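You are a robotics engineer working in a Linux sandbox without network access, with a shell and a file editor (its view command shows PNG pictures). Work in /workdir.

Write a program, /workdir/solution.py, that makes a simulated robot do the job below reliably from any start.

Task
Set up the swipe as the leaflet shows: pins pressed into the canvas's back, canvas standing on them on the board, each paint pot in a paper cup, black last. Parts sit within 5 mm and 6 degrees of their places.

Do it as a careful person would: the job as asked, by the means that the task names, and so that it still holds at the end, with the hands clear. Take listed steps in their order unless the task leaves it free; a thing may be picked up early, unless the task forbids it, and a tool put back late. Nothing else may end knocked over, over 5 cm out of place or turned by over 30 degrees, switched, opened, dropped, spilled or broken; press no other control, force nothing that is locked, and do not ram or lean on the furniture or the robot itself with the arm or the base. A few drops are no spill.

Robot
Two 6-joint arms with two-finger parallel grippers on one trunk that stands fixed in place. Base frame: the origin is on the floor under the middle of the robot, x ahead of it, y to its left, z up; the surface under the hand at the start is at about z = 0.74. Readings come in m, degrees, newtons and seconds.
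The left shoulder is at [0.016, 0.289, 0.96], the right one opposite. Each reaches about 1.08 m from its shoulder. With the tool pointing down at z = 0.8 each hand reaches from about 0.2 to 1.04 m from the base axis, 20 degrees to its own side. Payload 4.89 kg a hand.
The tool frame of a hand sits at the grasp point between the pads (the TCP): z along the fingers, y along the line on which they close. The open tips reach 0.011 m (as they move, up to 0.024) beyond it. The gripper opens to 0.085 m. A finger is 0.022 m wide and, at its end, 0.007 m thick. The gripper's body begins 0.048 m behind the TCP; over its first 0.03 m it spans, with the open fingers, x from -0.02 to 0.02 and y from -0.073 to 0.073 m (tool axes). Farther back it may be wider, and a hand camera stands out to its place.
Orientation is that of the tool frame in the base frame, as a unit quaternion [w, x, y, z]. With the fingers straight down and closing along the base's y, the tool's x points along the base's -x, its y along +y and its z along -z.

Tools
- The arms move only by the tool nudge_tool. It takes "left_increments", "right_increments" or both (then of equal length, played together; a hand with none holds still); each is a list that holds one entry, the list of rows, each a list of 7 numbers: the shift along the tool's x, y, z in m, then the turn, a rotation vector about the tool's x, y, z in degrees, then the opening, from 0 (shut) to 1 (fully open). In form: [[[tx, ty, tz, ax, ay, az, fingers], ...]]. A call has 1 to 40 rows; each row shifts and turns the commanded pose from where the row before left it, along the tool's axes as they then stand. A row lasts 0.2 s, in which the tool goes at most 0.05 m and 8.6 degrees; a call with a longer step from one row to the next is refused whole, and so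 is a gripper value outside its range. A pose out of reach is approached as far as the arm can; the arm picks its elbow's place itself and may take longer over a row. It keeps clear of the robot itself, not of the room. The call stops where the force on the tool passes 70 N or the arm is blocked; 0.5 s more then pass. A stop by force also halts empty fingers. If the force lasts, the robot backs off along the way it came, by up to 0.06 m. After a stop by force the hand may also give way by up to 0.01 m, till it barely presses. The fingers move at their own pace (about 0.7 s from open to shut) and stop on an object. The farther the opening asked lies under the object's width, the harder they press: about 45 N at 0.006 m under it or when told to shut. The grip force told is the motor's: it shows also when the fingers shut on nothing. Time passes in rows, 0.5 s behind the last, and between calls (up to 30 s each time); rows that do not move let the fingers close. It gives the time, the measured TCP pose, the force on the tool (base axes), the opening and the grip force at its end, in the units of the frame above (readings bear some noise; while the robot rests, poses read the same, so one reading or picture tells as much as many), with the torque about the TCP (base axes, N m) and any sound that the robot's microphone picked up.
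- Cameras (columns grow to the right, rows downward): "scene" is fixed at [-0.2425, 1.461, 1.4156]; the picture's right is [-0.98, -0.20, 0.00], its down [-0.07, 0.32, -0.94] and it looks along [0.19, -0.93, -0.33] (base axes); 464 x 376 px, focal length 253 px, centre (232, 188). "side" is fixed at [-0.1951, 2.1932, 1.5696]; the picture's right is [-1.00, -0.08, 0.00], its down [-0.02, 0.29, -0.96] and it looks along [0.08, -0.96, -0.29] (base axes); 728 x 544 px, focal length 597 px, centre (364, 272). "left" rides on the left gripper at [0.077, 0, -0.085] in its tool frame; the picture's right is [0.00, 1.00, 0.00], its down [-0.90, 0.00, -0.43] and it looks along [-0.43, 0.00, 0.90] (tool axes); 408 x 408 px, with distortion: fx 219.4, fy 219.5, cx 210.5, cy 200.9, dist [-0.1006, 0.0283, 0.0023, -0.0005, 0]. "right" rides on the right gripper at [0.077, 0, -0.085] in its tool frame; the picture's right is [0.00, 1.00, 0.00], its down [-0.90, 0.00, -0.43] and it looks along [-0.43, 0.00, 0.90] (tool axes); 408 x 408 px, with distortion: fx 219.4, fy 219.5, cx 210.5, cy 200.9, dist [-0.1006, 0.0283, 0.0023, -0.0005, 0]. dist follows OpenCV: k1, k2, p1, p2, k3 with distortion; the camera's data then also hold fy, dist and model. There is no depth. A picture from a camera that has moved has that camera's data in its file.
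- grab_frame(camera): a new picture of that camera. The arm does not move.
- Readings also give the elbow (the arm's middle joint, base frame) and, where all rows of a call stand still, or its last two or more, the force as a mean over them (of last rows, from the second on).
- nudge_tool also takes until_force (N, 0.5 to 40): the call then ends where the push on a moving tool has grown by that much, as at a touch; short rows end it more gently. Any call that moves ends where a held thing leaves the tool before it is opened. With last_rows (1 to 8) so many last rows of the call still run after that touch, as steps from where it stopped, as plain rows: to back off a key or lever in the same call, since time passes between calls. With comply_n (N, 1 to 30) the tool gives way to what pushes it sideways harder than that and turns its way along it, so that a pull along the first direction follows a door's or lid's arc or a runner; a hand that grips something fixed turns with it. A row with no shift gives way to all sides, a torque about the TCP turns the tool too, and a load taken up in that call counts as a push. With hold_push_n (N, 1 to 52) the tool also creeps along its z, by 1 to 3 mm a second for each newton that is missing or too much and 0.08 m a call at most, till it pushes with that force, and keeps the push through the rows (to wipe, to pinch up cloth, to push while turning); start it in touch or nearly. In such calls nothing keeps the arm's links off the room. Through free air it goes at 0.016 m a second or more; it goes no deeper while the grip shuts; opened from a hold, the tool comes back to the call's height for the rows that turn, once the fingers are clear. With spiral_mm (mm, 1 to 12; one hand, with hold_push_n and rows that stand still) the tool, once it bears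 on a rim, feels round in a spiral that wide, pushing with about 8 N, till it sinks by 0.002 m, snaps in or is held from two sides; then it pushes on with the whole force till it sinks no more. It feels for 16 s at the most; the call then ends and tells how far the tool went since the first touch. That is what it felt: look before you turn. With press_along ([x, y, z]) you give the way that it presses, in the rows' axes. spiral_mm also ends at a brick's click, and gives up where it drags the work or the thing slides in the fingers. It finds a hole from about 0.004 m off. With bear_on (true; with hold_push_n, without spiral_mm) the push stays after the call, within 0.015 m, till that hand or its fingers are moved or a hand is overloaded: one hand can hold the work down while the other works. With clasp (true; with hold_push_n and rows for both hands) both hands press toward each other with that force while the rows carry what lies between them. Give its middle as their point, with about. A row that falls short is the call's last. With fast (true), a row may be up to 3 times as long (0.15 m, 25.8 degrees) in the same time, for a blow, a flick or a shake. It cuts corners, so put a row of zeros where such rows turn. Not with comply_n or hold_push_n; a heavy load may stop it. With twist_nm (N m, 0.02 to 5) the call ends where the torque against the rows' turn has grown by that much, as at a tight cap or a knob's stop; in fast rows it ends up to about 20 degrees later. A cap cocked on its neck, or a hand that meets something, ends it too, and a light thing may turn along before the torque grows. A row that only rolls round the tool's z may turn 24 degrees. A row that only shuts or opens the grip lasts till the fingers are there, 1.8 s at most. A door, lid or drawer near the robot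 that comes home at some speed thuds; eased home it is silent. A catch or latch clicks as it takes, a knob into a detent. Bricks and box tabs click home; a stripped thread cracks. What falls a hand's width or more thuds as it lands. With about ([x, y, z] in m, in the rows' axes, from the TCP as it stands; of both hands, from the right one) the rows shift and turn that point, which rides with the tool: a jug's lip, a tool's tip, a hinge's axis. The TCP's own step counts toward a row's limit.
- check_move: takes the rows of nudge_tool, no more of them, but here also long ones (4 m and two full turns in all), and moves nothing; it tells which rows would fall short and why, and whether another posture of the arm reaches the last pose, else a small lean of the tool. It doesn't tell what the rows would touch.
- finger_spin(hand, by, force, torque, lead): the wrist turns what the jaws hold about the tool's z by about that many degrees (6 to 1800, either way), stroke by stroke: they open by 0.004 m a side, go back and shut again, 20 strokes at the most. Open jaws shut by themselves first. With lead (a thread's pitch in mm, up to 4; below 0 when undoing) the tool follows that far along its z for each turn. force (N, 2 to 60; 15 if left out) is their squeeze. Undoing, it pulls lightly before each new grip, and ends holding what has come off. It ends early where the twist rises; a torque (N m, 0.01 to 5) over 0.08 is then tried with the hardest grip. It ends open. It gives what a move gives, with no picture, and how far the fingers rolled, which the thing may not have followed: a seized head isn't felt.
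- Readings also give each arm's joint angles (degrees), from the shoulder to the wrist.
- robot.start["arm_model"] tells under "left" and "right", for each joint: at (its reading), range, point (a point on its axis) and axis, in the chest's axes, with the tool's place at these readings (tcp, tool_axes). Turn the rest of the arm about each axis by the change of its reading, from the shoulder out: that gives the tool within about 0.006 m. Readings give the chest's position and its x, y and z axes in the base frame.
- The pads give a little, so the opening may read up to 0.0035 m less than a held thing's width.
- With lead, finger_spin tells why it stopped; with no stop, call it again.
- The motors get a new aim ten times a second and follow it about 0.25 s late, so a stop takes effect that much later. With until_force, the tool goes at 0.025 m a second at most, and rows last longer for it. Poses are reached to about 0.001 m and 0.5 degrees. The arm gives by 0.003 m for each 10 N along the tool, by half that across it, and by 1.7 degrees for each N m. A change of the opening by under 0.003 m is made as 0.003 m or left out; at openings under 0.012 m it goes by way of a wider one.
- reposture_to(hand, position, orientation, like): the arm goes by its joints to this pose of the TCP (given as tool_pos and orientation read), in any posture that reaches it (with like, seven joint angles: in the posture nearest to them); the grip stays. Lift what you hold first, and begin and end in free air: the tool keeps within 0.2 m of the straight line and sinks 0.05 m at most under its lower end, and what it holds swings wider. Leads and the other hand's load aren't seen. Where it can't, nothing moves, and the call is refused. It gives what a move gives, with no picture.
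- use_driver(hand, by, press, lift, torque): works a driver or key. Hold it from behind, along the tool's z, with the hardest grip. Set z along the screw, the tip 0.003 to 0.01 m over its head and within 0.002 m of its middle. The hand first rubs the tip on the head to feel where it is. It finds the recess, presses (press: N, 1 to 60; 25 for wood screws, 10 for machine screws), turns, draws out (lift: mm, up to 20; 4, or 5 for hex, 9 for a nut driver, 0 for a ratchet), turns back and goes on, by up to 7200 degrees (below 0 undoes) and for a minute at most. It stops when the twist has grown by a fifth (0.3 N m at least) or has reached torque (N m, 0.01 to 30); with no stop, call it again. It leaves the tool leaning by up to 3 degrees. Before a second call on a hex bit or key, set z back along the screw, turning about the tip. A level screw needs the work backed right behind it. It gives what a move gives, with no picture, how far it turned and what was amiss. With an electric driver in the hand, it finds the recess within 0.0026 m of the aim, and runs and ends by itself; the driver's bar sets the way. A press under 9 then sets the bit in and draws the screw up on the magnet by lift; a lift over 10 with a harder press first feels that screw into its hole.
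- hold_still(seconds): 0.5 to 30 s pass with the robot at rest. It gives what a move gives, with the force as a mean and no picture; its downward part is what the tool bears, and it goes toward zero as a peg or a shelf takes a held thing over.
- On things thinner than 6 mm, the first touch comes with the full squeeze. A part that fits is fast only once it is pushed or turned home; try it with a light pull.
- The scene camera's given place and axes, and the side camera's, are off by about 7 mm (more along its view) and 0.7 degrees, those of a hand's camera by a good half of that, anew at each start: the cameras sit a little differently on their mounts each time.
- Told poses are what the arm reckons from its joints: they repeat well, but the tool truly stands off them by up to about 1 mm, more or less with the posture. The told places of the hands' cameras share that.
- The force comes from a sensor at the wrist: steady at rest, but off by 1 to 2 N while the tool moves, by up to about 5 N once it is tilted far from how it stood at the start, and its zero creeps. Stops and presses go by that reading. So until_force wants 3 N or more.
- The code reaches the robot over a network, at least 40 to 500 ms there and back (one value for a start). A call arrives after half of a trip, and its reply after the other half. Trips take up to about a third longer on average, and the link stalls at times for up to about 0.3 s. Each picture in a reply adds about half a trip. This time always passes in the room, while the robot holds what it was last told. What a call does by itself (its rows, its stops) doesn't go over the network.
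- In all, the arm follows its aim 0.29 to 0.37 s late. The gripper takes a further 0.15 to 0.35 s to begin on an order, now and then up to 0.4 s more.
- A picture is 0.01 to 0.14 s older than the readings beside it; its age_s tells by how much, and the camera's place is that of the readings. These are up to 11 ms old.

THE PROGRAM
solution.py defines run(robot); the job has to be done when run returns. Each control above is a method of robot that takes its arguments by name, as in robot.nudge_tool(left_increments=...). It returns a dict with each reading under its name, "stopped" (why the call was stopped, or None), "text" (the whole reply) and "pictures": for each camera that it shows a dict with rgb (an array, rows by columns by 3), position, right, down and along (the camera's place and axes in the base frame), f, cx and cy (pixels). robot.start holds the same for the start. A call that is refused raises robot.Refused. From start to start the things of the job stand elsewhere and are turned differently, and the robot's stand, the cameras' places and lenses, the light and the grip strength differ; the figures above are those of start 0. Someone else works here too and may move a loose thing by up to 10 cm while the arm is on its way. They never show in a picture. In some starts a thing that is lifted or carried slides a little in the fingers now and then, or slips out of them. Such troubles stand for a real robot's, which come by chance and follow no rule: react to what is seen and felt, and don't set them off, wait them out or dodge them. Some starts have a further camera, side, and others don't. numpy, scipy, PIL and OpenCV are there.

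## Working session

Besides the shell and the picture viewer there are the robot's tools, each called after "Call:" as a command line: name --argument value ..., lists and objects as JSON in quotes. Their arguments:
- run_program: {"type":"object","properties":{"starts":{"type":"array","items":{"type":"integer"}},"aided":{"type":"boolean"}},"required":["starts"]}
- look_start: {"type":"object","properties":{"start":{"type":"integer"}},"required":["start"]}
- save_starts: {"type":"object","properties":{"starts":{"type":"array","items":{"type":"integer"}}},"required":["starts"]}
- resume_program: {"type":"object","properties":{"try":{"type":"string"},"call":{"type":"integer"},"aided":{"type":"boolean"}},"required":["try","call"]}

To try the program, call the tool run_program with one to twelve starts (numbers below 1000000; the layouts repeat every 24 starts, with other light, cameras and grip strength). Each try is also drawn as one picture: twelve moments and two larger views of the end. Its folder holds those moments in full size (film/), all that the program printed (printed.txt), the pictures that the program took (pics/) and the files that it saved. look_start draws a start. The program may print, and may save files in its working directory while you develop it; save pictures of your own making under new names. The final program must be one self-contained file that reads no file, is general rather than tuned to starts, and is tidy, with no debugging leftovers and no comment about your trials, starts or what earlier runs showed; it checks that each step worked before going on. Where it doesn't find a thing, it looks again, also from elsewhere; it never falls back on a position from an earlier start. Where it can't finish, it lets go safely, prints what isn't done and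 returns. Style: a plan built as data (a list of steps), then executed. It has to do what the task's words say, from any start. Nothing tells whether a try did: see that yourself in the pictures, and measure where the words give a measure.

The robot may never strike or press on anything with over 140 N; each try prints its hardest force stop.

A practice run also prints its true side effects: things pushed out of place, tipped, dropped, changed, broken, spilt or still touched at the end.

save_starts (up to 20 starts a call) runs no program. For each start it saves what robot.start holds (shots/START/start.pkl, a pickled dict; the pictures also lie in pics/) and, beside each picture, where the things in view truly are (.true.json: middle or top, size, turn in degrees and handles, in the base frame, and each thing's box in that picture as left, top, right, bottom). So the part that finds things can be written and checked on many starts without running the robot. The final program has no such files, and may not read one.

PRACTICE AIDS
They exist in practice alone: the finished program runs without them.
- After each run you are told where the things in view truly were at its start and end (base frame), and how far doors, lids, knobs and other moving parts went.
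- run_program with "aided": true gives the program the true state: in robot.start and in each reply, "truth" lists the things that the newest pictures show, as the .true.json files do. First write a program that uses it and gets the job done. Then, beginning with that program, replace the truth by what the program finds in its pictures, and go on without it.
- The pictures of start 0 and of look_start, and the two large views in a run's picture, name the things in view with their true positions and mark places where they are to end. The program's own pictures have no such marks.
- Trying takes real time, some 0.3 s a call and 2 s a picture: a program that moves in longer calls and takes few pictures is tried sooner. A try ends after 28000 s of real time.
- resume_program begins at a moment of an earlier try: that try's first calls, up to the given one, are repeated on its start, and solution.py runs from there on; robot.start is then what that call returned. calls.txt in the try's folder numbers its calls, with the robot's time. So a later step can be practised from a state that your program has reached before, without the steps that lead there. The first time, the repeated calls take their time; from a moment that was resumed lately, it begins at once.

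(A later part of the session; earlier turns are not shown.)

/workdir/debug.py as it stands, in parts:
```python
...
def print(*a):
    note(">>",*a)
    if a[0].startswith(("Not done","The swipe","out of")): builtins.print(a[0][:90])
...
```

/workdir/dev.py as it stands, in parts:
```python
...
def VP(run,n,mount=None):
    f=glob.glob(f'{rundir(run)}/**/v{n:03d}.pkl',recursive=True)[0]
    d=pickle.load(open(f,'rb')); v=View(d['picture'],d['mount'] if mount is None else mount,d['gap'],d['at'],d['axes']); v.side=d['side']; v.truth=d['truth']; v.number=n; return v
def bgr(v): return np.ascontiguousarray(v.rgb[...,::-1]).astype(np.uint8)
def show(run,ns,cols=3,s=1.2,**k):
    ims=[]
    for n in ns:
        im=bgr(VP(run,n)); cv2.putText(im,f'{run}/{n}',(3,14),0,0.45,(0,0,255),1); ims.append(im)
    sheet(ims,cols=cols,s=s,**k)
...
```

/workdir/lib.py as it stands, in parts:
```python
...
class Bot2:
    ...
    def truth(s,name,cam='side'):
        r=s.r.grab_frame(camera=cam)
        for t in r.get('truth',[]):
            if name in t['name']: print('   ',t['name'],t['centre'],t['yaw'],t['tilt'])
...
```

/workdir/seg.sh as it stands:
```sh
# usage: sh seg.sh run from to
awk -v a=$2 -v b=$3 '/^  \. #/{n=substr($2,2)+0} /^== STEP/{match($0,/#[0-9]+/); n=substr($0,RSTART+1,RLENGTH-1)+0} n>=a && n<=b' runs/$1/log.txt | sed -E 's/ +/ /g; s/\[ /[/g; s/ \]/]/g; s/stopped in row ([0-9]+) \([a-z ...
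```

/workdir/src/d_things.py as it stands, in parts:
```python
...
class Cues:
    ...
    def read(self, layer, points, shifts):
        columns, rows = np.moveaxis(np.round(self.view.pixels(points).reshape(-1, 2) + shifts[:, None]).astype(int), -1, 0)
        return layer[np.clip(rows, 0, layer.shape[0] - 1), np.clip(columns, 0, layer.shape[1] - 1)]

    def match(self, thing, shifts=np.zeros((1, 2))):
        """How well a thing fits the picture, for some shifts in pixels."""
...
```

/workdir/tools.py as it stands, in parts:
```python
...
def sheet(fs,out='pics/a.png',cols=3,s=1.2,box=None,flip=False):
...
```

```bash
cd /workdir && cat > t1.py <<'E'
exec(open('dev.py').read())
ims=[]
for run,ns in (('021_start17',(16,17,18,20,21,22)),('021_start16',(60,61,62,64,65,66))):
    for n in ns:
        im=bgr(VP(run,n)); cv2.putText(im,f'{run}/{n}',(3,14),0,0.45,(0,0,255),1); ims.append(im)
sheet(ims,cols=4,s=1.1)
E
python t1.py; for r in 16 18 21; do grep -E "tight|loose|TRUTH cup|STEP|down|look v" runs/021_start$r/log.txt | awk '/STEP cup/{p=1} p' | grep -v "^  look" | head -40 | cut -c1-130; echo; done
```

```text
== STEP cup 1 in the rack #141 real 861 cpu 13
   tight [-0.0653  0.0145 -0.0552] 0.49 0.0
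   TRUTH cup prior-true [ 35.  -20.1 -90. ] tilt 6 0 gone [0.693, -0.246, 0.768]
== STEP cup 1 in the rack #154 real 916 cpu 18
   tight [-0.2538  0.1451 -0.4596] 0.92 0.8
   TRUTH cup prior-true [ 0.2 -0.8 -0.1] tilt 0 1 seen-true [-0.  -0.7 -0.5] 0
   tight [ 0.0127  0.0775 -0.0482] 0.83 1.7
   TRUTH cup prior-true [-0.2 -0.5 -1.4] tilt 0 1 seen-true [-0.2 -0.4 -1.5] 0
   down [ 0.4576 -0.2985 -1.2245]
== STEP cup 2 in the rack #176 real 1022 cpu 22
   tight [-0.0936  0.0132 -0.1977] 0.41 0.0
   TRUTH cup prior-true [ 76.1 -17.4 -64.2] tilt 0 0 gone [0.844, -0.228, 0.768]
== STEP cup 2 in the rack #186 real 1060 cpu 25
   tight [ 0.1989 -0.0651  0.4518] 0.26 0.0
   TRUTH cup prior-true [ 67.   42.1 -70.3] tilt 0 0 gone [0.748, -0.387, 0.768]
== STEP cup 2 in the rack #198 real 1103 cpu 28
   tight [-0.2585 -0.0082 -0.733 ] 0.61 0.8
   loose [-6.8381  1.2986  6.1   ] [  0.013  -18.0411   0.1121] 0.93
   TRUTH cup prior-true [ 0.9 -1.9  0.1] tilt 16 13 seen-true [-12.6  -0.6   0.7] 29
   tight [-0.0728  0.0023 -0.2249] 0.57 1.5
   loose [-3.3547 -0.0037  4.3784] [0.0174 0.0182 0.0194] 0.71
   TRUTH cup prior-true [-12.8  -0.6   0.4] tilt 18 2 seen-true [-12.9  -0.7   0.1] 18
   tight [-0.1052 -0.21   -0.1069] 0.92 1.4
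   TRUTH cup prior-true [-13.3  -1.   -0.2] tilt 0 20 seen-true [-13.5  -1.2  -0.3] 0
   down [ 0.0409 -0.7412  1.5189]
== STEP cup 2 in the rack #225 real 1215 cpu 32
== STEP cup 2 in the rack #231 real 1234 cpu 33
== STEP cup 2 in the rack #237 real 1257 cpu 34
== STEP cup 2 in the rack #243 real 1278 cpu 35
== STEP cup 2 in the rack #249 real 1299 cpu 36

== STEP cup 1 in the rack #20 real 92 cpu 5
   tight [-0.026   0.0768  0.178 ] 0.15 0.1
   TRUTH cup prior-true [ -20.   -10.5 -101.7] tilt 0 83 gone [0.773, -0.482, 0.763]
== STEP cup 1 in the rack #36 real 153 cpu 10
   tight [-0.2045 -0.4573  1.1127] 0.95 1.6
   TRUTH cup prior-true [0.9 1.1 0.5] tilt 0 0 seen-true [0.7 0.6 1.6] 0
   down [-0.0594 -0.0939 -1.1637]
== STEP cup 2 in the rack #52 real 238 cpu 21
   tight [-0.7012  0.1696 -0.9864] 0.58 1.5
   loose [-1.4753 -0.352   3.524 ] [0.0959 0.248  0.0458] 0.93
   TRUTH cup prior-true [ 1.6  1.  -3.3] tilt 0 1 seen-true [0.3 0.6 0.3] 0
   tight [ 0.1246 -0.0935  0.0615] 0.71 1.2
   TRUTH cup prior-true [0.5 0.6 0.4] tilt 0 1 seen-true [0.7 0.6 0.4] 0
   down [ 0.4741 -0.3256 -0.9225]
== STEP cup 3 in the rack #68 real 313 cpu 24
   tight [-0.1658 -0.067  -0.2428] 0.55 0.1
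   TRUTH cup prior-true [-27.6  33.7 -95.3] tilt 0 0 gone [0.915, 0.028, 0.78]
== STEP cup 3 in the rack #79 real 367 cpu 25
== STEP cup 3 in the rack #92 real 486 cpu 62
   tight [0. 0. 0.] 0.0 1.7
   loose [-5.6043 -0.0714  3.2881] [ 0.0426 25.7343 -0.0402] 0.92
   TRUTH cup prior-true [1.  1.2 1.6] tilt 0 2 seen-true [ 5.   1.2 12.6] 26
   tight [0.0824 0.0582 0.6411] 0.92 1.5
   TRUTH cup prior-true [ 5.2  1.2 11.5] tilt 0 28 seen-true [ 5.3  1.2 12.1] 0
   down [ 0.14    0.1164 -1.9001]
== STEP cup 3 in the rack #115 real 618 cpu 73
== STEP cup 3 in the rack #121 real 641 cpu 74
== STEP cup 3 in the rack #127 real 664 cpu 75
== STEP cup 3 in the rack #133 real 689 cpu 76
== STEP cup 3 in the rack #139 real 711 cpu 76

== STEP cup 1 in the rack #20 real 77 cpu 5
   tight [0.0657 0.6083 0.6681] 0.93 0.9
   TRUTH cup prior-true [-0.3 -1.2  0.5] tilt 0 0 seen-true [-0.2 -0.6  1.1] 0
   down [-0.6782  0.3059 -1.6338]
== STEP cup 2 in the rack #41 real 158 cpu 8
   tight [ 0.0699 -0.0442 -0.3528] 0.62 0.1
   TRUTH cup prior-true [ 22.8   1.7 -92.1] tilt 0 0 gone [0.664, -0.321, 0.768]
== STEP cup 2 in the rack #53 real 194 cpu 11
   tight [ 1.7289 -0.0497  2.7639] 0.48 1.0
   loose [2.2132 0.1778 2.546 ] [-0.0402 -8.1247 -0.0007] 0.92
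   TRUTH cup prior-true [-2.6  1.4 -0.5] tilt 0 0 seen-true [-3.9  1.6  0.4] 8
   tight [-0.1482  0.053   0.0618] 0.5 0.9
   loose [-1.1209  0.0789  6.0841] [ -0.0452 -23.9812   0.0374] 0.85
   TRUTH cup prior-true [-4.1  0.7  0.4] tilt 0 8 seen-true [-13.9   0.8  -0.9] 24
   tight [-0.005   0.0184  0.0868] 0.85 1.0
   TRUTH cup prior-true [-13.8   0.8  -1. ] tilt 0 32 seen-true [-13.8   0.8  -1. ] 0
   tight [-0.0814 -0.0413  0.2303] 0.85 1.7
   TRUTH cup prior-true [-13.9   1.5  -1.2] tilt 0 32 seen-true [-14.    1.5  -1. ] 0
   down [ 0.0009 -0.3163  1.4681]
== STEP cup 2 in the rack #84 real 347 cpu 15
== STEP cup 2 in the rack #90 real 371 cpu 16
== STEP cup 2 in the rack #96 real 393 cpu 17
== STEP cup 2 in the rack #102 real 415 cpu 18
== STEP cup 2 in the rack #108 real 434 cpu 19
== STEP cup 2 in the rack #114 real 456 cpu 20
```

View /workdir/pics/a.png

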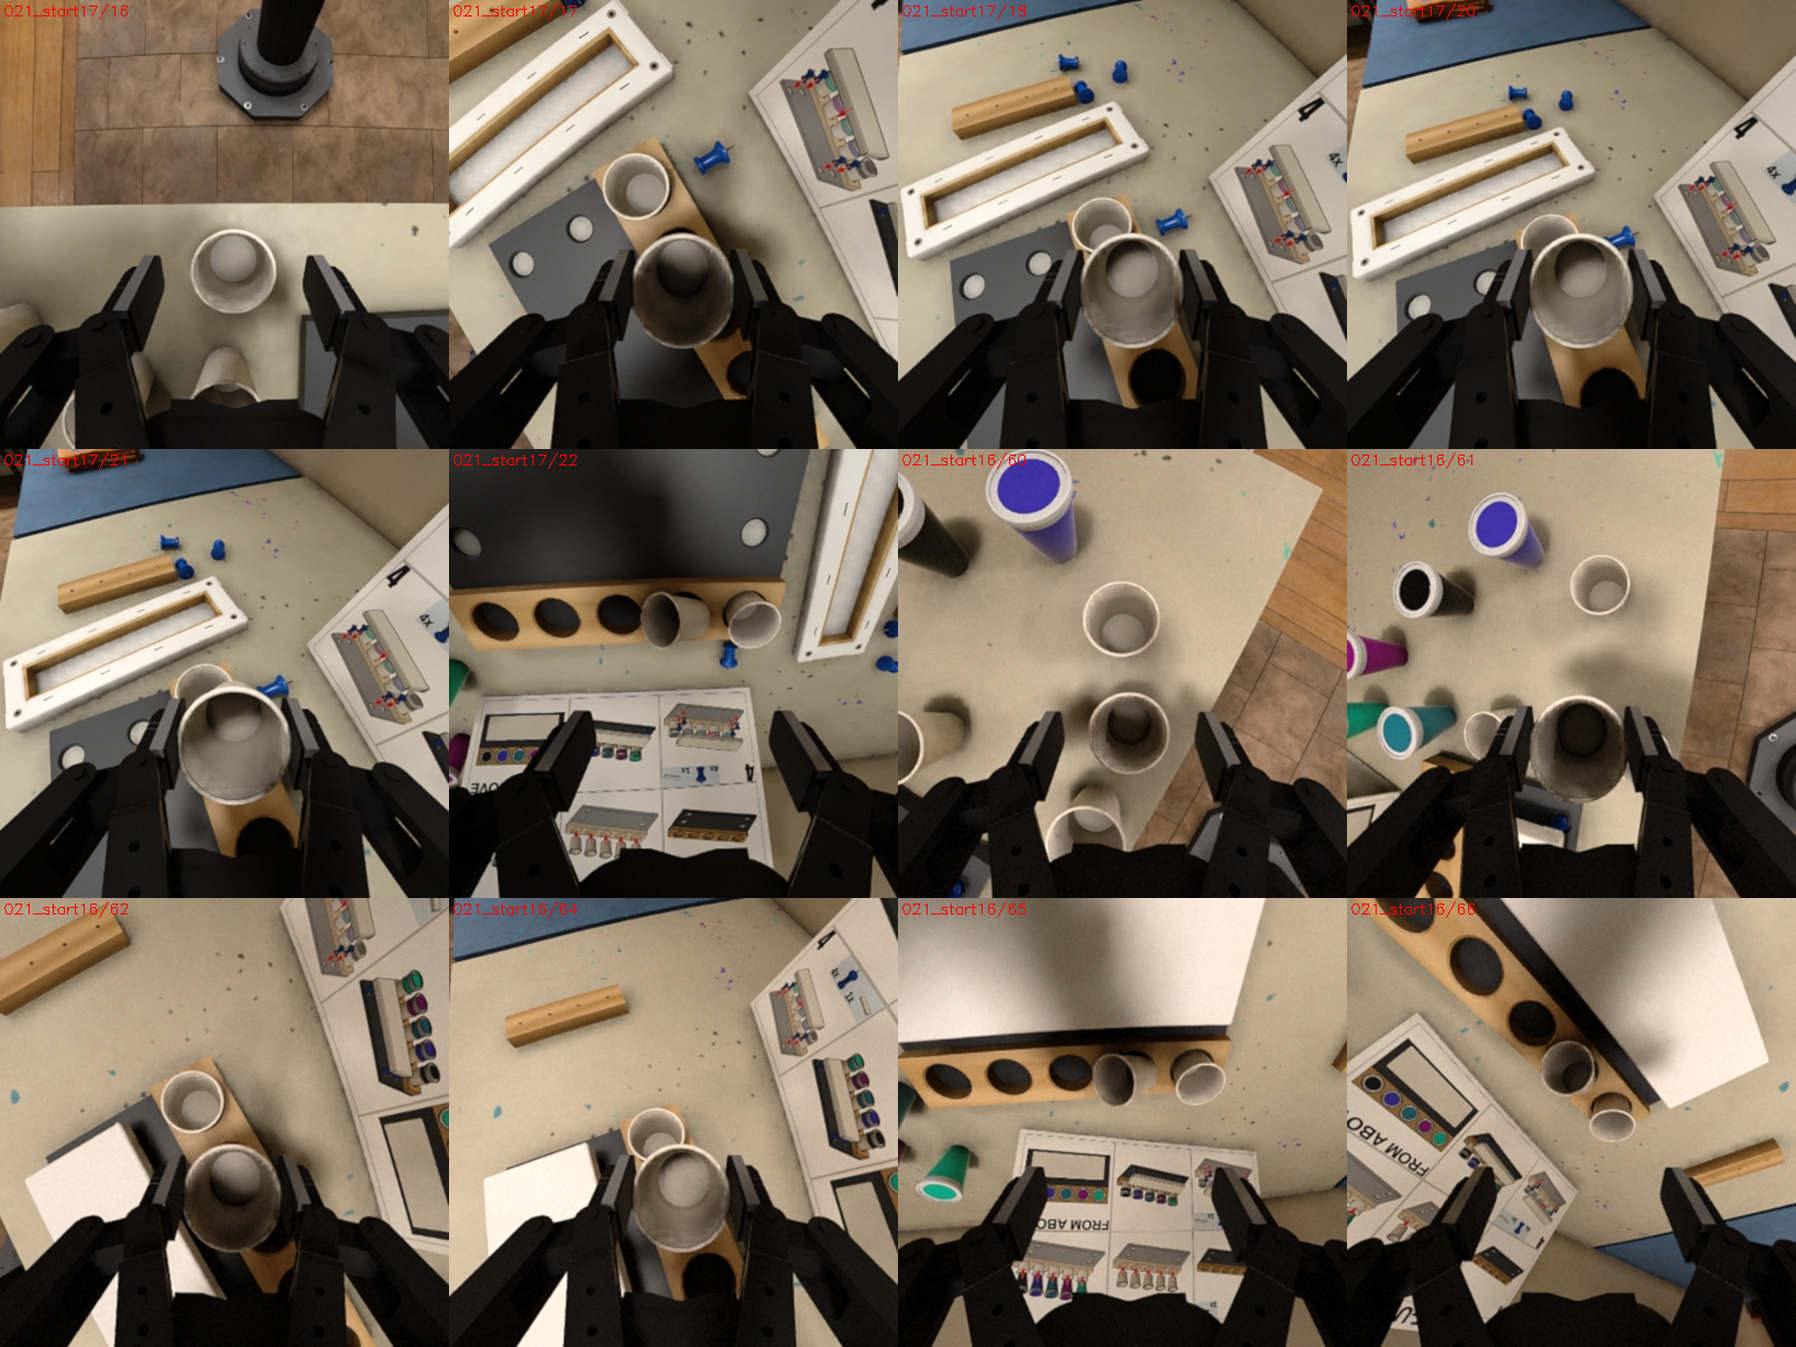

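```bash
cd /workdir && cat > t2.py <<'E'
import re,glob
import numpy as np
for kind in ('cup','pot','pin'):
    rows=[]
    for f in sorted(glob.glob('runs/0*/log.txt')):
        first=False; look=None; tight=None
        for l in open(f):
            if 'look v' in l: look=l.split()[1]
            if l.startswith('   hover'): first=True
            if l.startswith('   tight'): tight=l.split(']')[-1].split()
            m=re.match(r'   TRUTH (\w+) prior-true \[(.*?)\] tilt (\d+) (\S+) (\S+)',l)
            if m:
                if m[1]==kind and first and m[5]!='gone':
                    rows.append((f.split('/')[1],look,np.array(m[2].split(),float),int(m[3]),m[4],tight))
                first=False
    print(kind,len(rows))
    for r in rows:
        if r[4]!='None' and (abs(r[3]-int(r[4]))>2 or np.linalg.norm(r[2])>2.8): print('  ',*r)
E
python t2.py
```

```text
cup 51
   019_start15 v013 [-50.1 -20.  -79.1] 0 0 ['0.62']
   019_start15 v018 [-32.5  -0.6 -71. ] 0 0 ['0.54']
   019_start15 v027 [ 31.7  -0.2 -88.1] 0 0 ['0.53']
   019_start16 v021 [-44.   17.  -85.9] 0 0 ['0.52']
   019_start16 v037 [ 0.7  0.8 -4. ] 0 1 ['0.65']
   019_start16 v042 [ 27.9  30.9 -90.6] 0 0 ['0.54']
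   019_start16 v052 [-23.6  14.8 -90.2] 0 0 ['0.47']
   021_start16 v061 [ 0.9 -1.9  0.1] 16 13 ['0.61', '0.8']
   021_start18 v023 [ 1.6  1.  -3.3] 0 1 ['0.58', '1.5']
   021_start21 v023 [-2.6  1.4 -0.5] 0 0 ['0.48', '1.0']
pot 33
   021_start22 v068 [-1.4 -1.1  1. ] 80 84 ['0.0', '17.8']
   021_start22 v080 [-6.9 -0.5 15.8] 0 3 ['0.61', '17.7']
pin 75
   019_start20 v021 [-1.  -3.3 -0.9] 95 93 ['0.35']
   019_start20 v024 [-0.   0.1  0.2] 0 3 ['0.67']
   019_start20 v028 [ 0.3 -2.6  1.7] 95 94 ['0.32']
   019_start20 v031 [-1.9 -3.4 -1.5] 95 93 ['0.23']
   019_start8 v032 [2.4 2.8 1.5] 95 93 ['0.28']
   019_start8 v045 [-2.   0.4 -0.8] 95 100 ['0.24']
   020_start1 v034 [ 2.9 -2.3 -0.1] 95 94 ['0.16', '27.8']
   020_start10 v022 [-0.  -0.4 -0.5] 0 3 ['0.72', '23.6']
   020_start13 v029 [2.1 0.6 0.9] 95 88 ['0.6', '30.2']
   020_start14 v031 [-0.1 -0.9  5.2] 95 111 ['0.73', '29.2']
   021_start2 v034 [-5.   3.4  6.4] 95 95 ['0.22', '36.0']
   021_start20 v021 [-4.2  6.1 -3.6] 95 95 ['0.3', '41.6']
```

```bash
cd /workdir && sh seg.sh 021_start20 20 36 150; sh seg.sh 021_start20 105 110 150; echo; sh seg.sh 021_start2 267 281 150; echo;  sh seg.sh 021_start22 183 242 130 | grep -v "board marks\|rack {"
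```

```text
== STEP pin 1 pressed into the canvas #20 real 89 cpu 5
 . #21 60.7 l [0.7489 0.155 1.0663] e[-0.6 -0.1 -0.9] F[-0.1 0.4 0.4] g0.0851 0.1 
 look v010 left
 slab warm [0.8554 0.3871 0.4882] 0.58 1.0
 . #23 65.6 l [0.7691 0.3853 1.0665] e[-0.4 0.2 -0.7] F[-0.2 -0.5 0.8] g0.0851 0.0 
 look v011 left
 . #25 69.6 l [0.7832 0.4895 0.8834] e[-0.2 0.5 -0.5] F[0.1 0.3 0.8] g0.0851 0.2 
 look v012 left
 plan pin [0.7606 0.474 0.7502] [-0.2707 0.9587 0.0872] 0.82
 ('left', 0.038, 3.9, 50) None
 . #27 76.2 l [0.7625 0.4674 0.8051] e[-0. 0.4 -0.2] F[1.1 -1.5 -3.2] g0.038 0.0 
 look v013 left
 hover pin [0.2309 0.3366 0.] 0.9571938712359509 0.98
 . #29 77.8 l [0.7625 0.4674 0.8051] e[-0.4 0.4 -0.4] F[1.4 -1.5 -3.6] g0.038 0.0 
 . #30 80.4 l [0.7631 0.4676 0.7713] e[0.2 0.6 5.8] F[1.3 -1.1 -3.9] g0.038 0.0 @10 the force on the to
>> pin 1 pressed into the canvas: the fingers met something on their way to the pin
 . #31 82.2 l [0.7631 0.4676 0.8111] e[0. 0. -0.2] F[1.3 -1. -4.1] g0.038 0.1 
 . #32 86.2 l [0.8493 0.2436 0.9691] e[0.6 -0.6 -1.] F[-0.7 0.5 0.5] g0.0851 0.1 
 look v014 left
 holes [0.8437 0.2651 0.4509] ['empty', 'empty', 'empty', 'empty'] [(array([0.8329, 0.3881]), 0.71), (array([0.8174, 0.3604]), 0.76), (array([0.7606, 
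== STEP pin 1 pressed into the canvas #33 real 135 cpu 9
 . #34 92.5 l [0.7747 0.5202 0.8806] e[-0.1 -0.4 -1.1] F[-0.7 0.2 0.6] g0.0851 0.0 
 look v015 left
 plan pin [0.7605 0.474 0.7502] [-0.2732 0.958 0.0872] 0.9
 ('left', 0.027, 5.9, 50) None
 . #36 99.1 l [0.763 0.4668 0.8048] e[0.6 -0.3 -0.5] F[1.7 -1. -3.8] g0.027 0.1 
 look v016 left
 hover pin [0.3478 0.1949 0.] 0.22082149259441286 0.98
== STEP pin 4 pressed into the canvas #105 real 547 cpu 15
 . #106 299.6 l [0.8418 0.3323 0.8834] e[0.6 0.5 -0.5] F[-0.5 0.2 0.8] g0.0851 0.1 
 look v033 left
 plan pin [0.8145 0.3174 0.7502] [-0.0095 0.9961 0.0872] 0.81
 None None
>> pin 4 pressed into the canvas: there is no way to take the pin
 . #108 304.8 l [0.8503 0.2449 0.9693] e[0.1 0.3 -0.8] F[-0.5 0.6 0.9] g0.0851 0.1 
 look v034 left
 holes [0.8447 0.2655 0.5511] ['pin', 'empty', 'pin', 'pin'] [(array([0.8329, 0.3881]), 0.71), (array([0.8174, 0.3604]), 0.76), (array([0.815 , 0.3561
== STEP pin 4 pressed into the canvas #109 real 565 cpu 17
 . #110 308.4 l [0.838 0.3049 0.8818] e[0.1 0.9 0.1] F[0. 0.5 0.6] g0.0851 0.0 
 look v035 left
 plan pin [0.8141 0.3172 0.7502] [-0.0011 0.9962 0.0872] 0.76
 None None
>> pin 4 pressed into the canvas: there is no way to take the pin

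== STEP green pot in its cup #267 real 1516 cpu 36
 . #268 759.3 r [0.9665 -0.2951 0.9487] e[-0.4 -0.7 0.7] F[0.2 0.1 0.1] g0.0852 0.0 
 look v074 right
 plan pot green [0.971 -0.2929 0.816] [-0. -0. -1.] 0.95
 ('right', 0.074, 2.0, 20) None
 . #270 763.8 r [0.9695 -0.2934 0.8609] e[-0.6 -0.4 0.2] F[0. -0.3 1.1] g0.0744 0.1 
 look v075 right
 hover pot [0.1311 0.1074 0.] 7.016709298534876e-15 0.85
 . #272 767.6 r [0.9699 -0.2933 0.8207] e[-0.2 -0.3 -0.] F[0.2 -0.6 1.6] g0.0744 0.0 
 . #273 769.9 r [0.9699 -0.2932 0.8209] e[-0.2 -0.2 0.2] F[0. -0.7 1.6] g0.0571 35.0 
 . #274 774.9 r [0.8647 0.0938 0.9178] e[-0.3 -0.4 -0.1] F[1.1 0.3 -0.8] g0.0571 35.0 
 look v076 right
 tight [-0.1785 -0.09 0.5816] 0.74 35.0
 TRUTH pot prior-true [0.3 -1.2 -0.] tilt 0 0 seen-true [-0.2 -1.4 0.7] 1
 board marks [5, 6] [0.7511 -0.0402 -90.3179]
 . #276 777.2 r [0.8648 0.0941 0.9032] e[-0.3 -0.4 -0.3] F[-0.2 0.4 -0.4] g0.0571 35.3 
 . #277 781.0 r [0.8645 0.0942 0.8421] e[-0.6 -0.3 13.6] F[0.5 0.4 1.9] g0.0571 34.9 @15 the force on the t
 down [-0.2372 0.1196 3.7024]
 . #278 782.6 r [0.8644 0.0942 0.842] e[-0.1 0. -0.1] F[0.1 0.1 0.7] g0.0691 0.1 
 . #279 784.8 r [0.8642 0.094 0.8816] e[-0.3 -0.2 -0.5] F[-0.2 0.3 -0.2] g0.0691 0.0 
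 . #280 788.4 r [0.8357 0.0785 0.9487] e[-0.5 -0.8 -0.5] F[0.3 0. 0.7] g0.0852 0.0 
 look v077 right
 rack {1: 'cup', 3: 'cup', 2: 'cup', 0: 'pot'}
== STEP magenta pot in its cup #281 real 1579 cpu 38

== STEP magenta pot in its cup #183 real 846 cpu 84
 . #184 474.1 r [0.8338 0.0114 0.9874] e[-0.5 -0.1 -0.7] F[0.1 0.8 -0.9] g0.0852 0.1 
 look v064 right
 . #186 485.8 r [0.812 0.0208 1.0638] e[-0.3 -0. -0.6] F[0.1 0.5 -1.6] g0.0852 0.0 
 look v065 right
 . #188 497.5 r [0.9717 -0.1673 0.903] e[0.4 0.3 -1.3] F[-0.4 1.1 -0.2] g0.0852 0.0 
 look v066 right
 plan pot magenta [1.0188 -0.1713 0.77] [-0.9143 0.3215 -0.2463] 0.82
 None (5.4, 'right', (0,), 30, array([0.773 , 0.2654, 0.7701]), array([-0.3263, -0.9279, -0.1805]))
 . #190 509.2 r [1.0163 -0.1696 0.8127] e[-0. 0.8 -0.3] F[-0.3 1.4 -1.2] g0.0763 0.1 
 look v067 right
 hover pot [-3.4404 0.3491 0.] 0.04476072266430728 0.82
 . #192 510.6 r [1.013 -0.1703 0.8126] e[0.1 0.5 -0.7] F[0. 0.4 -0.7] g0.0763 0.0 
 . #193 513.5 r [1.013 -0.1703 0.7732] e[0.1 0.5 -0.1] F[-0.3 0.9 -0.9] g0.0763 0.0 
 . #194 515.7 r [1.013 -0.1702 0.7733] e[0.1 0.6 -0.] F[-0.5 1.1 -0.6] g0.0571 18.4 
 . #195 524.4 r [0.8441 0.1333 0.8839] e[-0.4 0.2 0.1] F[0.3 0. -2.2] g0.0571 17.6 
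 . #196 529.5 r [0.7724 0.2637 0.7989] e[0.1 0.4 0.3] F[0.2 0.4 -1.5] g0.0571 17.8 
 look v068 right
 tight [0. 0. 0.] 0.0 17.8
 loose [-2.0825 0.0275 -2.8071] [0.0548 21.0416 -0.0615] 0.79
 TRUTH pot prior-true [-1.4 -1.1 1.] tilt 80 84 seen-true [-4.8 -1. 12.] 58
>> magenta pot in its cup: there is no room to put the pot down
 look v069 right
 tight [-0.1223 0.0903 -0.1357] 0.67 17.8
 loose [-6.456 -0.017 4.8124] [0.0651 17.0933 0.1808] 0.89
 TRUTH pot prior-true [-4.8 -1. 12.] tilt 58 84 seen-true [-8.6 -1.2 27.8] 41
 . #199 537.3 r [0.72 0.2372 0.7999] e[-0.3 0.6 0.5] F[0.1 0.8 -1.8] g0.0571 17.9 
 look v070 right
 tight [0.2189 -0.013 0.3344] 0.59 17.9
 loose [-0.89 0.09 -2.3224] [-0.0184 11.989 -0.0303] 0.85
 TRUTH pot prior-true [-8.5 -0.4 27.6] tilt 80 122 seen-true [-5.6 -0.3 32.3] 68
 . #201 539.0 r [0.7196 0.2362 0.7897] e[-0.5 0.4 0.3] F[0. 0.4 -1.1] g0.0571 17.8 
 . #202 540.5 r [0.7199 0.2361 0.7841] e[-0.2 0.3 22.5] F[0.1 0.1 0.1] g0.0571 17.7 @4 the force on the to
 . #203 541.7 r [0.7199 0.2361 0.7841] e[0. 0. 0.] F[-0.1 0. -0.6] g0.0696 0.1 
 . #204 543.6 r [0.7199 0.236 0.8239] e[0. -0.1 -0.2] F[-0.1 0.7 -1.3] g0.0696 0.1 
 . #205 545.3 r [0.7197 0.2359 0.8636] e[-0.2 -0.2 -0.5] F[0.3 0.4 -1.5] g0.0696 0.0 
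 . #206 548.4 r [0.8463 0.0217 0.9514] e[-0.7 0.7 0.4] F[0.4 1. -0.5] g0.0852 0.0 
 look v071 right
== STEP magenta pot in its cup #207 real 988 cpu 107
 . #208 554.8 r [0.4986 -0.5495 1.0514] e[-1.4 0.5 1.4] F[0.5 0.9 0.] g0.0852 0.1 
 . #209 558.9 l [0.7816 0.2587 0.9039] e[-1. -1.4 0.7] F[0.4 -0.2 0.] g0.0852 0.0 
 look v072 left
 . #211 564.1 l [0.7806 0.2336 0.9026] e[-1.4 -0.9 1.3] F[0.3 -0.2 -0.2] g0.0852 0.1 
 look v073 left
>> magenta pot in its cup: the pot is no longer where it was
 . #213 569.4 l [0.8571 0.0272 0.9536] e[-2.8 -1. 1.8] F[0.1 -0.4 0.1] g0.0852 0.1 
 look v074 left
== STEP magenta pot in its cup #214 real 1019 cpu 112
 . #215 573.6 l [0.8059 0.295 0.9054] e[-1. -1. 1.3] F[0.1 -0.9 -0.1] g0.0852 0.1 
 look v075 left
 plan pot magenta [0.7769 0.2546 0.7706] [0.2324 0.9672 -0.1022] 0.63
 ('left', 0.076, 3.4, 35) None
 . #217 581.2 l [0.7774 0.259 0.8159] e[-0.8 -1.1 1.8] F[0.8 -0.6 -1.4] g0.0763 0.1 
 look v076 left
 hover pot [-1.9976 -0.7335 0.] 0.27141152159921855 0.55
 . #219 582.7 l [0.7763 0.2594 0.8139] e[-0.7 -1. 1.6] F[1.4 -0.5 -0.9] g0.0763 0.1 
 . #220 585.4 l [0.7763 0.2589 0.7786] e[-0.7 -1.5 6.3] F[1.3 -1.6 -0.7] g0.0763 0.1 @11 the force on the to
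>> magenta pot in its cup: the fingers met something on their way to the pot
 . #221 587.0 l [0.7763 0.259 0.8189] e[0. 0.1 0.3] F[0.5 -0.9 -2.] g0.0763 0.0 
 . #222 593.0 l [0.86 0.0283 0.9514] e[0.1 0.1 -0.4] F[0.4 -0.1 -0.5] g0.0852 0.0 
 look v077 left
== STEP magenta pot in its cup #223 real 1054 cpu 115
 . #224 597.0 l [0.8411 0.2916 0.8958] e[-0.1 0.2 0.3] F[0.5 -0.7 -0.1] g0.0852 0.1 
 look v078 left
 plan pot magenta [0.7719 0.2594 0.7712] [0.265 0.9568 -0.1199] 1.02
 ('left', 0.066, 5.4, 35) None
 . #226 604.8 l [0.7726 0.26 0.822] e[0.5 -0.1 0.3] F[0.8 -1. -1.4] g0.0665 0.2 
 look v079 left
 hover pot [-0.5829 2.3022 0.] 0.8831653386059074 0.66
 . #228 606.2 l [0.7711 0.2628 0.822] e[0.1 0.3 0.6] F[1.3 -1.1 -2.] g0.0665 0.2 
 . #229 609.1 l [0.7713 0.2625 0.7826] e[0.3 -0. 1.2] F[1. -1. -1.7] g0.0665 0.0 
 . #230 610.4 l [0.7713 0.2624 0.784] e[0.3 -0.1 2.6] F[0.2 -0.5 2.9] g0.0569 18.1 
 . #231 618.5 l [0.8562 0.0188 0.9144] e[0.6 -0.5 0.5] F[1.1 -0.2 -2.6] g0.0569 17.7 
 look v080 left
 tight [0.127 0.0377 -0.268] 0.61 17.7
 loose [5.4246 0.3057 -3.1784] [-1.2301 -2.2053 1.3398] 0.79
 TRUTH pot prior-true [-6.9 -0.5 15.8] tilt 0 3 seen-true [-2.5 1. 13.7] 3
 . #233 620.3 l [0.861 0.023 0.9006] e[0.5 -0.2 0.1] F[0.8 -0.8 -2.5] g0.0569 17.8 
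 . #234 622.4 l [0.8608 0.0227 0.8771] e[0.3 -0.5 51.6] F[1.3 -0.4 -0.8] g0.0569 17.3 @8 the force on the too
 down [-0.2869 0.0253 41.0466]
 . #235 625.3 l [0.8608 0.0226 0.9154] e[-0.3 -0.1 -0.7] F[1.3 -0.3 -2.] g0.0569 17.6 
 look v081 left
 tight [0.7089 -0.0628 0.5778] 0.61 17.6
 loose [-0.5598 0.2697 -2.8696] [-0.234 4.8383 0.0671] 0.87
 TRUTH pot prior-true [-3.9 0.7 14.9] tilt 0 3 seen-true [-2.3 1.1 9.7] 5
 . #237 627.1 l [0.8624 0.0237 0.8985] e[-0.3 -0.2 -0.4] F[1.1 -0.5 -2.8] g0.0569 18.0 
 . #238 630.8 l [0.8629 0.0244 0.8311] e[0.2 0.5 7.2] F[1.8 0.2 -0.5] g0.0569 17.6 @16 the force on the to
 down [0.5127 0.6041 -2.1368]
 . #239 632.1 l [0.8628 0.0244 0.831] e[-0.1 0. -0.1] F[1.3 -0.9 -1.5] g0.0691 0.0 
 . #240 634.0 l [0.8629 0.0247 0.8705] e[0. 0.3 -0.6] F[1.9 -0.5 -2.5] g0.0691 0.0 
 . #241 638.1 l [0.8599 0.0283 0.9514] e[-0. 0. -0.4] F[0.4 -0.5 -0.7] g0.0852 0.0 
 look v082 left
== STEP teal pot in its cup #242 real 1136 cpu 119
```

```bash
cd /workdir && cat > t1.py <<'E'
exec(open('dev.py').read())
ims=[]
for run,ns in (('021_start22',(67,68,79,80)),('021_start20',(13,33,34,35)),('021_start2',(76,77,88,90))):
    for n in ns:
        im=bgr(VP(run,n)); cv2.putText(im,f'{run}/{n}',(3,14),0,0.45,(0,0,255),1); ims.append(im)
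sheet(ims,cols=4,s=1.1)
E
python t1.py; python - <<'E'
import re,glob
for kind in ('cup','pot'):
    out=[]
    for f in sorted(glob.glob('/workdir/runs/0*/log.txt')):
        step=''
        for l in open(f):
            if l.startswith('== STEP'): step=l
            if l.startswith('   down') and (('pot' in step) == (kind=='pot')):
                out.append(round(float(l.split('[')[1].split(']')[0].split()[2]),1))
    print(kind,out)
E
```

```text
cup [-0.4, 11.8, -1.5, -2.2, -1.0, 11.9, -2.2, -1.1, -1.8, -0.9, -1.6, -2.1, -1.5, -2.3, -1.7, -2.3, -1.3, -1.8, -2.0, -0.3, -1.4, -2.2, -1.7, -1.7, -1.0, -1.1, -1.7, -1.9, -2.2, -0.7, -1.3, -1.1, -1.1, -1.6, -2.3, -1.2, 1.5, -1.6, 6.9, -1.6, -1.2, -0.9, -1.9, -1.8, -1.1, -0.9, -0.5, -1.5, -1.6, 1.5, -1.6, -1.9, -1.0, -1.4, -1.4]
pot [-1.5, -0.3, 0.0, -1.1, -1.7, -1.1, -0.1, -0.2, -0.9, -0.2, -0.7, -0.5, 0.2, -1.0, 0.8, -4.3, -0.0, -0.5, -0.8, 0.2, 3.7, -0.2, -0.6, 0.2, 1.9, -1.0, 41.0, -2.1, 0.6, 0.4, 0.0]
```

View /workdir/pics/a.png

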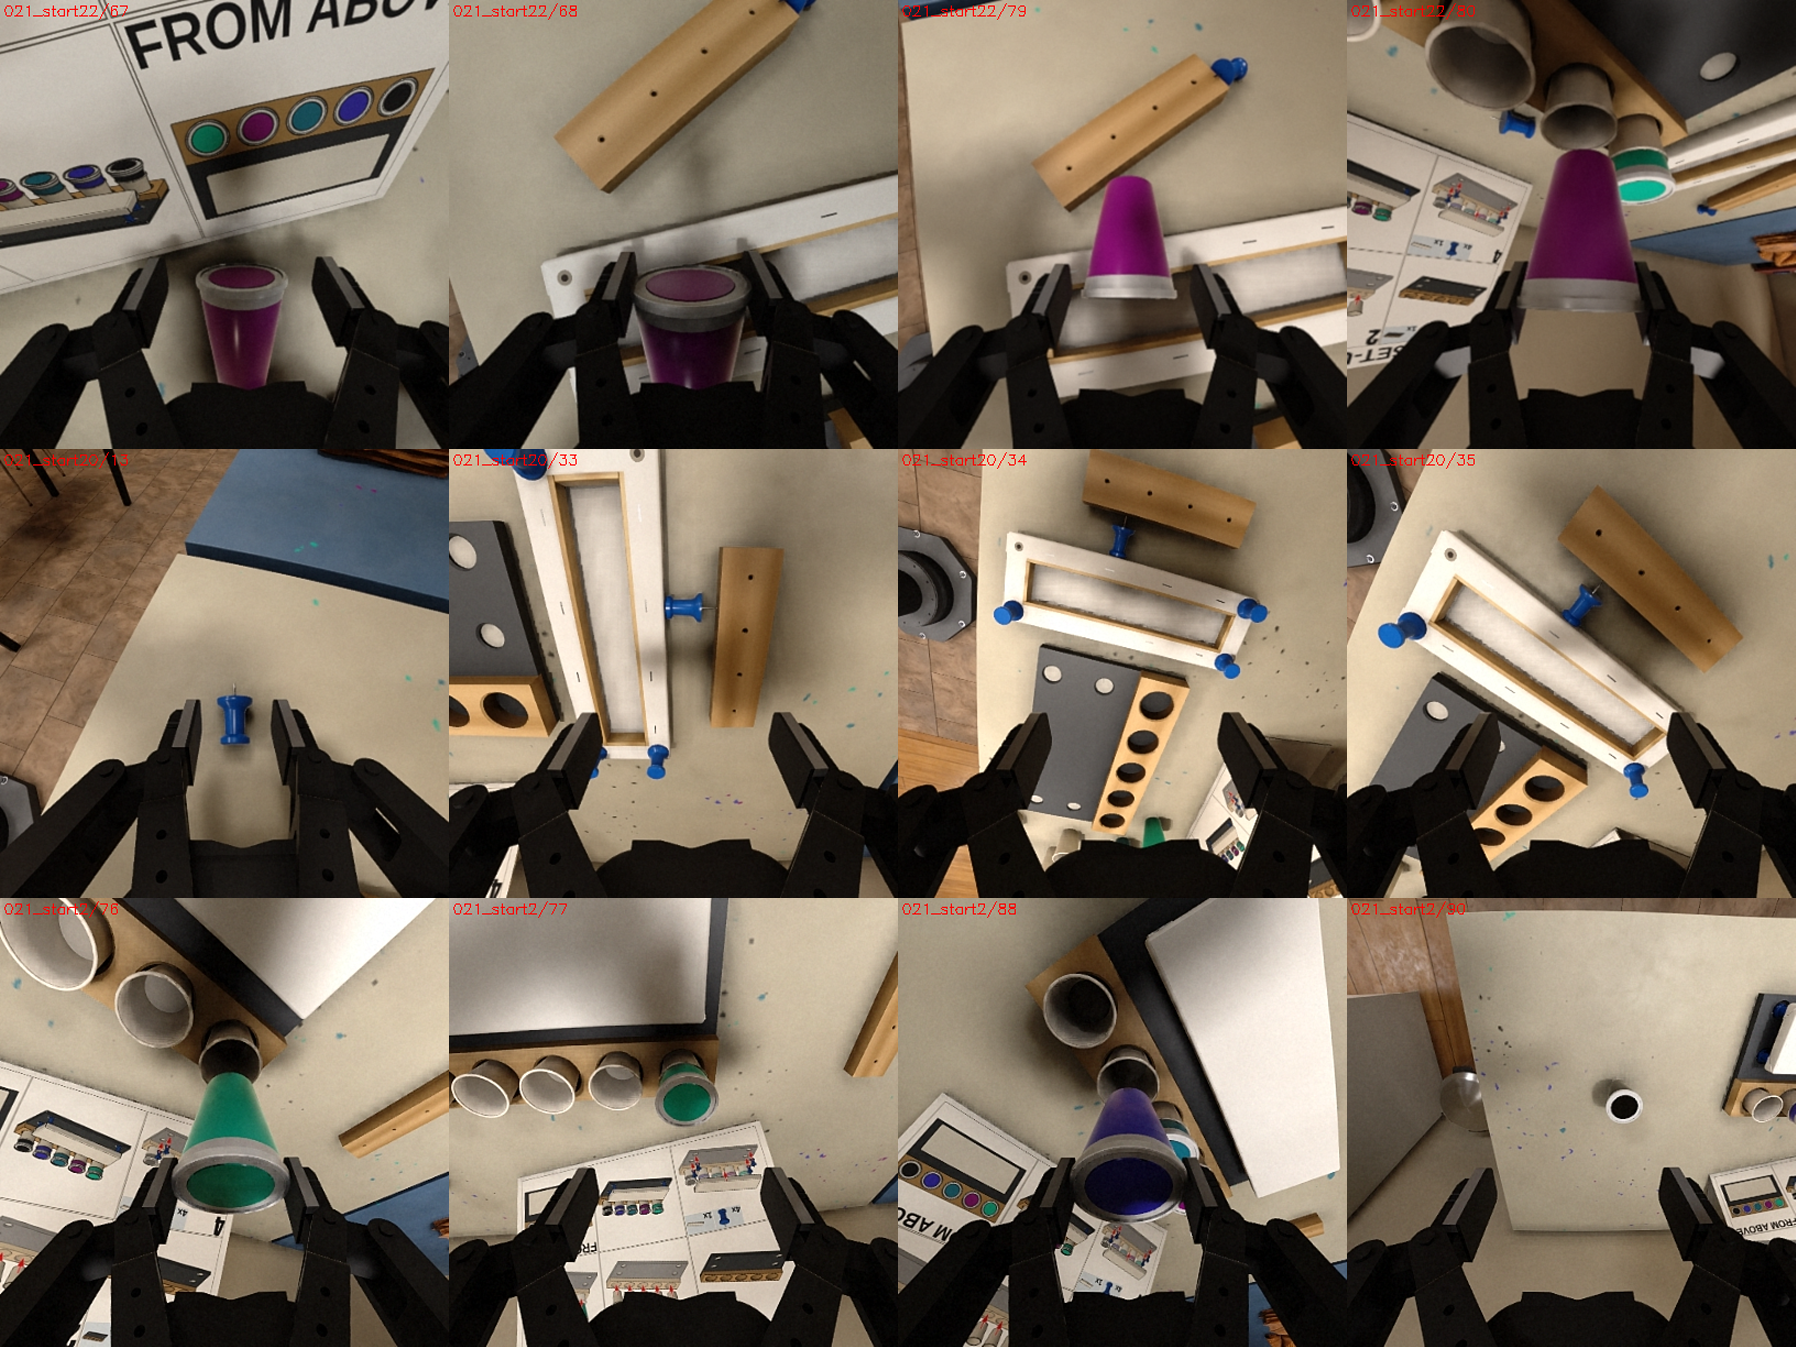

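```bash
cd /workdir && cat > t1.py <<'E'
exec(open('dev.py').read())
for n in (72,73,76,77,81,97,98):
    try: v=VP('021_start2',n)
    except Exception as e: continue
    print(n,[(t['name'][:14],t['centre'],t.get('tilt')) for t in v.truth if ('cup' in t['name'] or 'pot' in t['name']) and t['centre'][1]>0 ])
print(v.truth[0])
E
python t1.py; sh seg.sh 021_start2 182 204 150 | grep -v "board marks"; cat plantest.py
```

```text
72 [('small paper cu', [0.865, 0.096, 0.78], 0), ('small paper cu', [0.864, 0.028, 0.78], 0)]
73 [('small paper cu', [0.865, 0.096, 0.78], 0), ('small paper cu', [0.864, 0.028, 0.78], 0)]
76 [('small paper cu', [0.865, 0.096, 0.78], 0), ('green paint po', [0.865, 0.096, 0.875], 0), ('small paper cu', [0.864, 0.028, 0.78], 0)]
77 [('small paper cu', [0.864, 0.095, 0.779], 0), ('green paint po', [0.864, 0.096, 0.799], 1), ('small paper cu', [0.864, 0.028, 0.78], 0)]
81 [('small paper cu', [0.864, 0.095, 0.779], 0), ('green paint po', [0.864, 0.095, 0.798], 1), ('magenta paint ', [0.865, 0.027, 0.795], 1), ('small paper cu', [0.864, 0.028, 0.779], 0)]
97 [('small paper cu', [0.864, 0.095, 0.779], 0), ('green paint po', [0.864, 0.095, 0.798], 0), ('magenta paint ', [0.865, 0.028, 0.795], 0), ('small paper cu', [0.864, 0.028, 0.779], 0)]
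98 [('small paper cu', [0.864, 0.095, 0.779], 0), ('green paint po', [0.864, 0.095, 0.798], 0), ('magenta paint ', [0.865, 0.028, 0.795], 0), ('small paper cu', [0.864, 0.028, 0.779], 0)]
{'name': 'narrow canvas', 'centre': [0.752, -0.04, 0.794], 'size': [0.305, 0.102, 0.022], 'yaw': 90.0, 'tilt': 180, 'foot_top_z': [0.783, 0.805]}
== STEP cup 1 in the rack #182 real 1131 cpu 23
 . #183 535.3 l [0.5014 0.5506 1.0488] e[1.4 0.6 -1.2] F[0.3 -0.1 -0.4] g0.0852 0.1 
 . #184 540.1 r [0.7494 -0.2692 1.0673] e[-0.1 0.4 0.1] F[0.1 0.5 0.1] g0.0852 0.1 
 look v050 right
 . #186 545.4 r [0.6647 -0.2862 0.9278] e[-0.2 0.3 0.4] F[-0.1 -0.1 1.] g0.0852 0.1 
 look v051 right
 plan cup [0.6488 -0.2865 0.795] [-0. -0. -1.] 0.9
 ('right', 0.07, 1.8, 20) None
 . #188 551.5 r [0.6484 -0.2871 0.839] e[-0.6 0.1 0.7] F[-0.7 -0.8 1.] g0.0703 0.0 
 look v052 right
 hover cup [0.905 0.0078 0.] 7.016709298534876e-15 0.86
 . #190 553.7 r [0.6505 -0.287 0.8377] e[-0.1 0.3 0.] F[-0.1 -1. 1.7] g0.0703 0.1 
 . #191 556.9 r [0.6506 -0.2874 0.7984] e[0. -0.1 0.7] F[-0.5 -0.2 1.] g0.0703 0.0 
 . #192 559.2 r [0.6504 -0.2871 0.798] e[-0.2 0.2 0.3] F[0.2 -0.2 0.6] g0.0488 0.0 @1 the held thing left
 . #193 564.4 r [0.8662 0.0967 0.89] e[0.9 -0.4 0.] F[-0.4 0. 1.] g0.0488 0.7 
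 look v053 right
 tight [0.1112 0.7526 -0.5743] 0.92 0.7
 TRUTH cup prior-true [-0.6 -2.3 0.7] tilt 0 1 seen-true [-0.5 -1.5 0.2] 0
 . #195 566.7 r [0.8659 0.0957 0.8743] e[0.3 -0.5 -0.2] F[0.7 -0.5 0.7] g0.0488 0.2 
 . #196 570.8 r [0.8664 0.0955 0.8077] e[0.8 -0.7 0.2] F[0.1 0.4 1.7] g0.0488 0.7 
 down [-0.1012 -0.3684 -1.8003]
 . #197 572.4 r [0.8664 0.0954 0.8077] e[0.8 -0.8 0.2] F[0.2 0.6 1.1] g0.064 0.1 
 . #198 574.5 r [0.8668 0.0955 0.8475] e[1.2 -0.7 -0.] F[0. -0.2 -0.1] g0.064 0.0 
 . #199 577.5 r [0.8361 0.0792 0.9493] e[0.3 -0.7 0.1] F[-0.2 -0.2 0.4] g0.0848 0.0 
 look v054 right
 rack {3: 'empty', 2: 'empty', 1: 'empty'}
 . #201 582.0 r [0.8386 0.0756 0.9493] e[0.7 -0.3 0.2] F[0.8 0.3 0.6] g0.0848 0.0 
 look v055 right
 rack {1: 'empty', 2: 'empty'}
 . #203 588.2 r [0.8261 0.075 0.9473] e[0.3 -0.5 0.2] F[0.7 -0.2 0.3] g0.0848 0.0 
 look v056 right
 rack {1: 'empty', 2: 'empty', 0: 'cup'}
== STEP cup 2 in the rack #204 real 1219 cpu 27
from dev import *
import sys
class H:
    def __init__(s,side): s.side=side
hands=(H('left'),H('right'))
def scene_of(run,i):
    fs=sorted(glob.glob(rundir(run)+'/s*.pkl'),key=lambda f:int(f.split('/s')[-1][:-4])); st=pickle.load(open(fs[i],'rb'))
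    sc=Scene(); vars(sc).update(st['scene']); sc.loose=[Thing(**t) for t in st['scene']['loose']]; return sc
if __name__=='__main__':
  rng=np.random.default_rng(int(sys.argv[1])); res=Counter(); T=[]
  kinds=sys.argv[2].split(',')
  t00=time.time()
  while time.time()-t00<240:
    kind=rng.choice(kinds)
    if kind=='pin':
        sc=scene_of(rng.choice(['019_start10','019_start13','019_start20','019_start8']),rng.integers(3,6)); goal=sc.home('pin',sc.holes.index('empty'))
        p=placed(sc.lying,[rng.uniform(-.2,.2),rng.uniform(-0.1,0.1)]) if rng.random()<.6 else placed(sc.block,[rng.uniform(-.15,.15),rng.uniform(-0.07,0.07)])
    else:
        sc=scene_of(rng.choice(['019_start11','019_start12','019_start15','019_start19']),rng.integers(3,7) if kind=='cup' else rng.integers(7,11)); sc.standing=sc.board.copy()
        src=rng.choice([t for t in sc.loose if t.kind==kind]); sc.loose.remove(src)
        goal=sc.home(kind,int(rng.integers(5))); sc.wells=[('cup' if w!='empty' else w) for w in sc.wells]
        goal=sc.home(kind,sc.wells.index('empty') if 'empty' in sc.wells else int(rng.integers(5)))
        p=src.at[:2]+rng.uniform(0,0.6)*(goal.at-src.at)[:2]+rng.normal(0,0.04,2)
    z=sc.ground(at_height(p,TABLE)); h,sl=LYING[kind]
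    t=centred(kind,at_height(p,z+h),heading(rng.uniform(0,360),sl))
    if clearance(t.rings().reshape(-1,3),sc.prisms()).min()<-0.0015 or np.linalg.norm(p)>1.1: continue
    sc.loose.append(t); t0=time.time()
    g=direct_grasp(sc,hands,t,goal); st=way_station(sc,hands,t,goal) if g is None or g.cost>9 else None
    r='direct' if g and not(st and st[0]<g.cost) else ('station %d'%(STYLES[kind,True]+RESCUES[kind]).index(st[1].style)) if st else None
    if r is None:
        near=[o for o in sc.loose if o is not t and apart(o.middle,t.middle)<0.11]
        sc2=copy.copy(sc); sc2.loose=[o for o in sc.loose if o not in near]
        r='room' if near and (direct_grasp(sc2,hands,t,goal) or way_station(sc2,hands,t,goal)) else 'none'
        if r=='none': print(kind,'none',np.round((p-sc.board[:2])@rot('z',sc.board[2])[:2,:2],3) if kind!='pin' else np.round((p-sc.lying[:2])@rot('z',sc.lying[2])[:2,:2],3),p,round(bearing(t.axis)),round(z,3),len(grasps(sc2,hands,t,STYLES[kind,True]+RESCUES[kind])))
    res[str(kind),r]+=1; T.append(time.time()-t0)
  print(sorted(res.items())); print(np.percentile(T,[50,90,100]))
```

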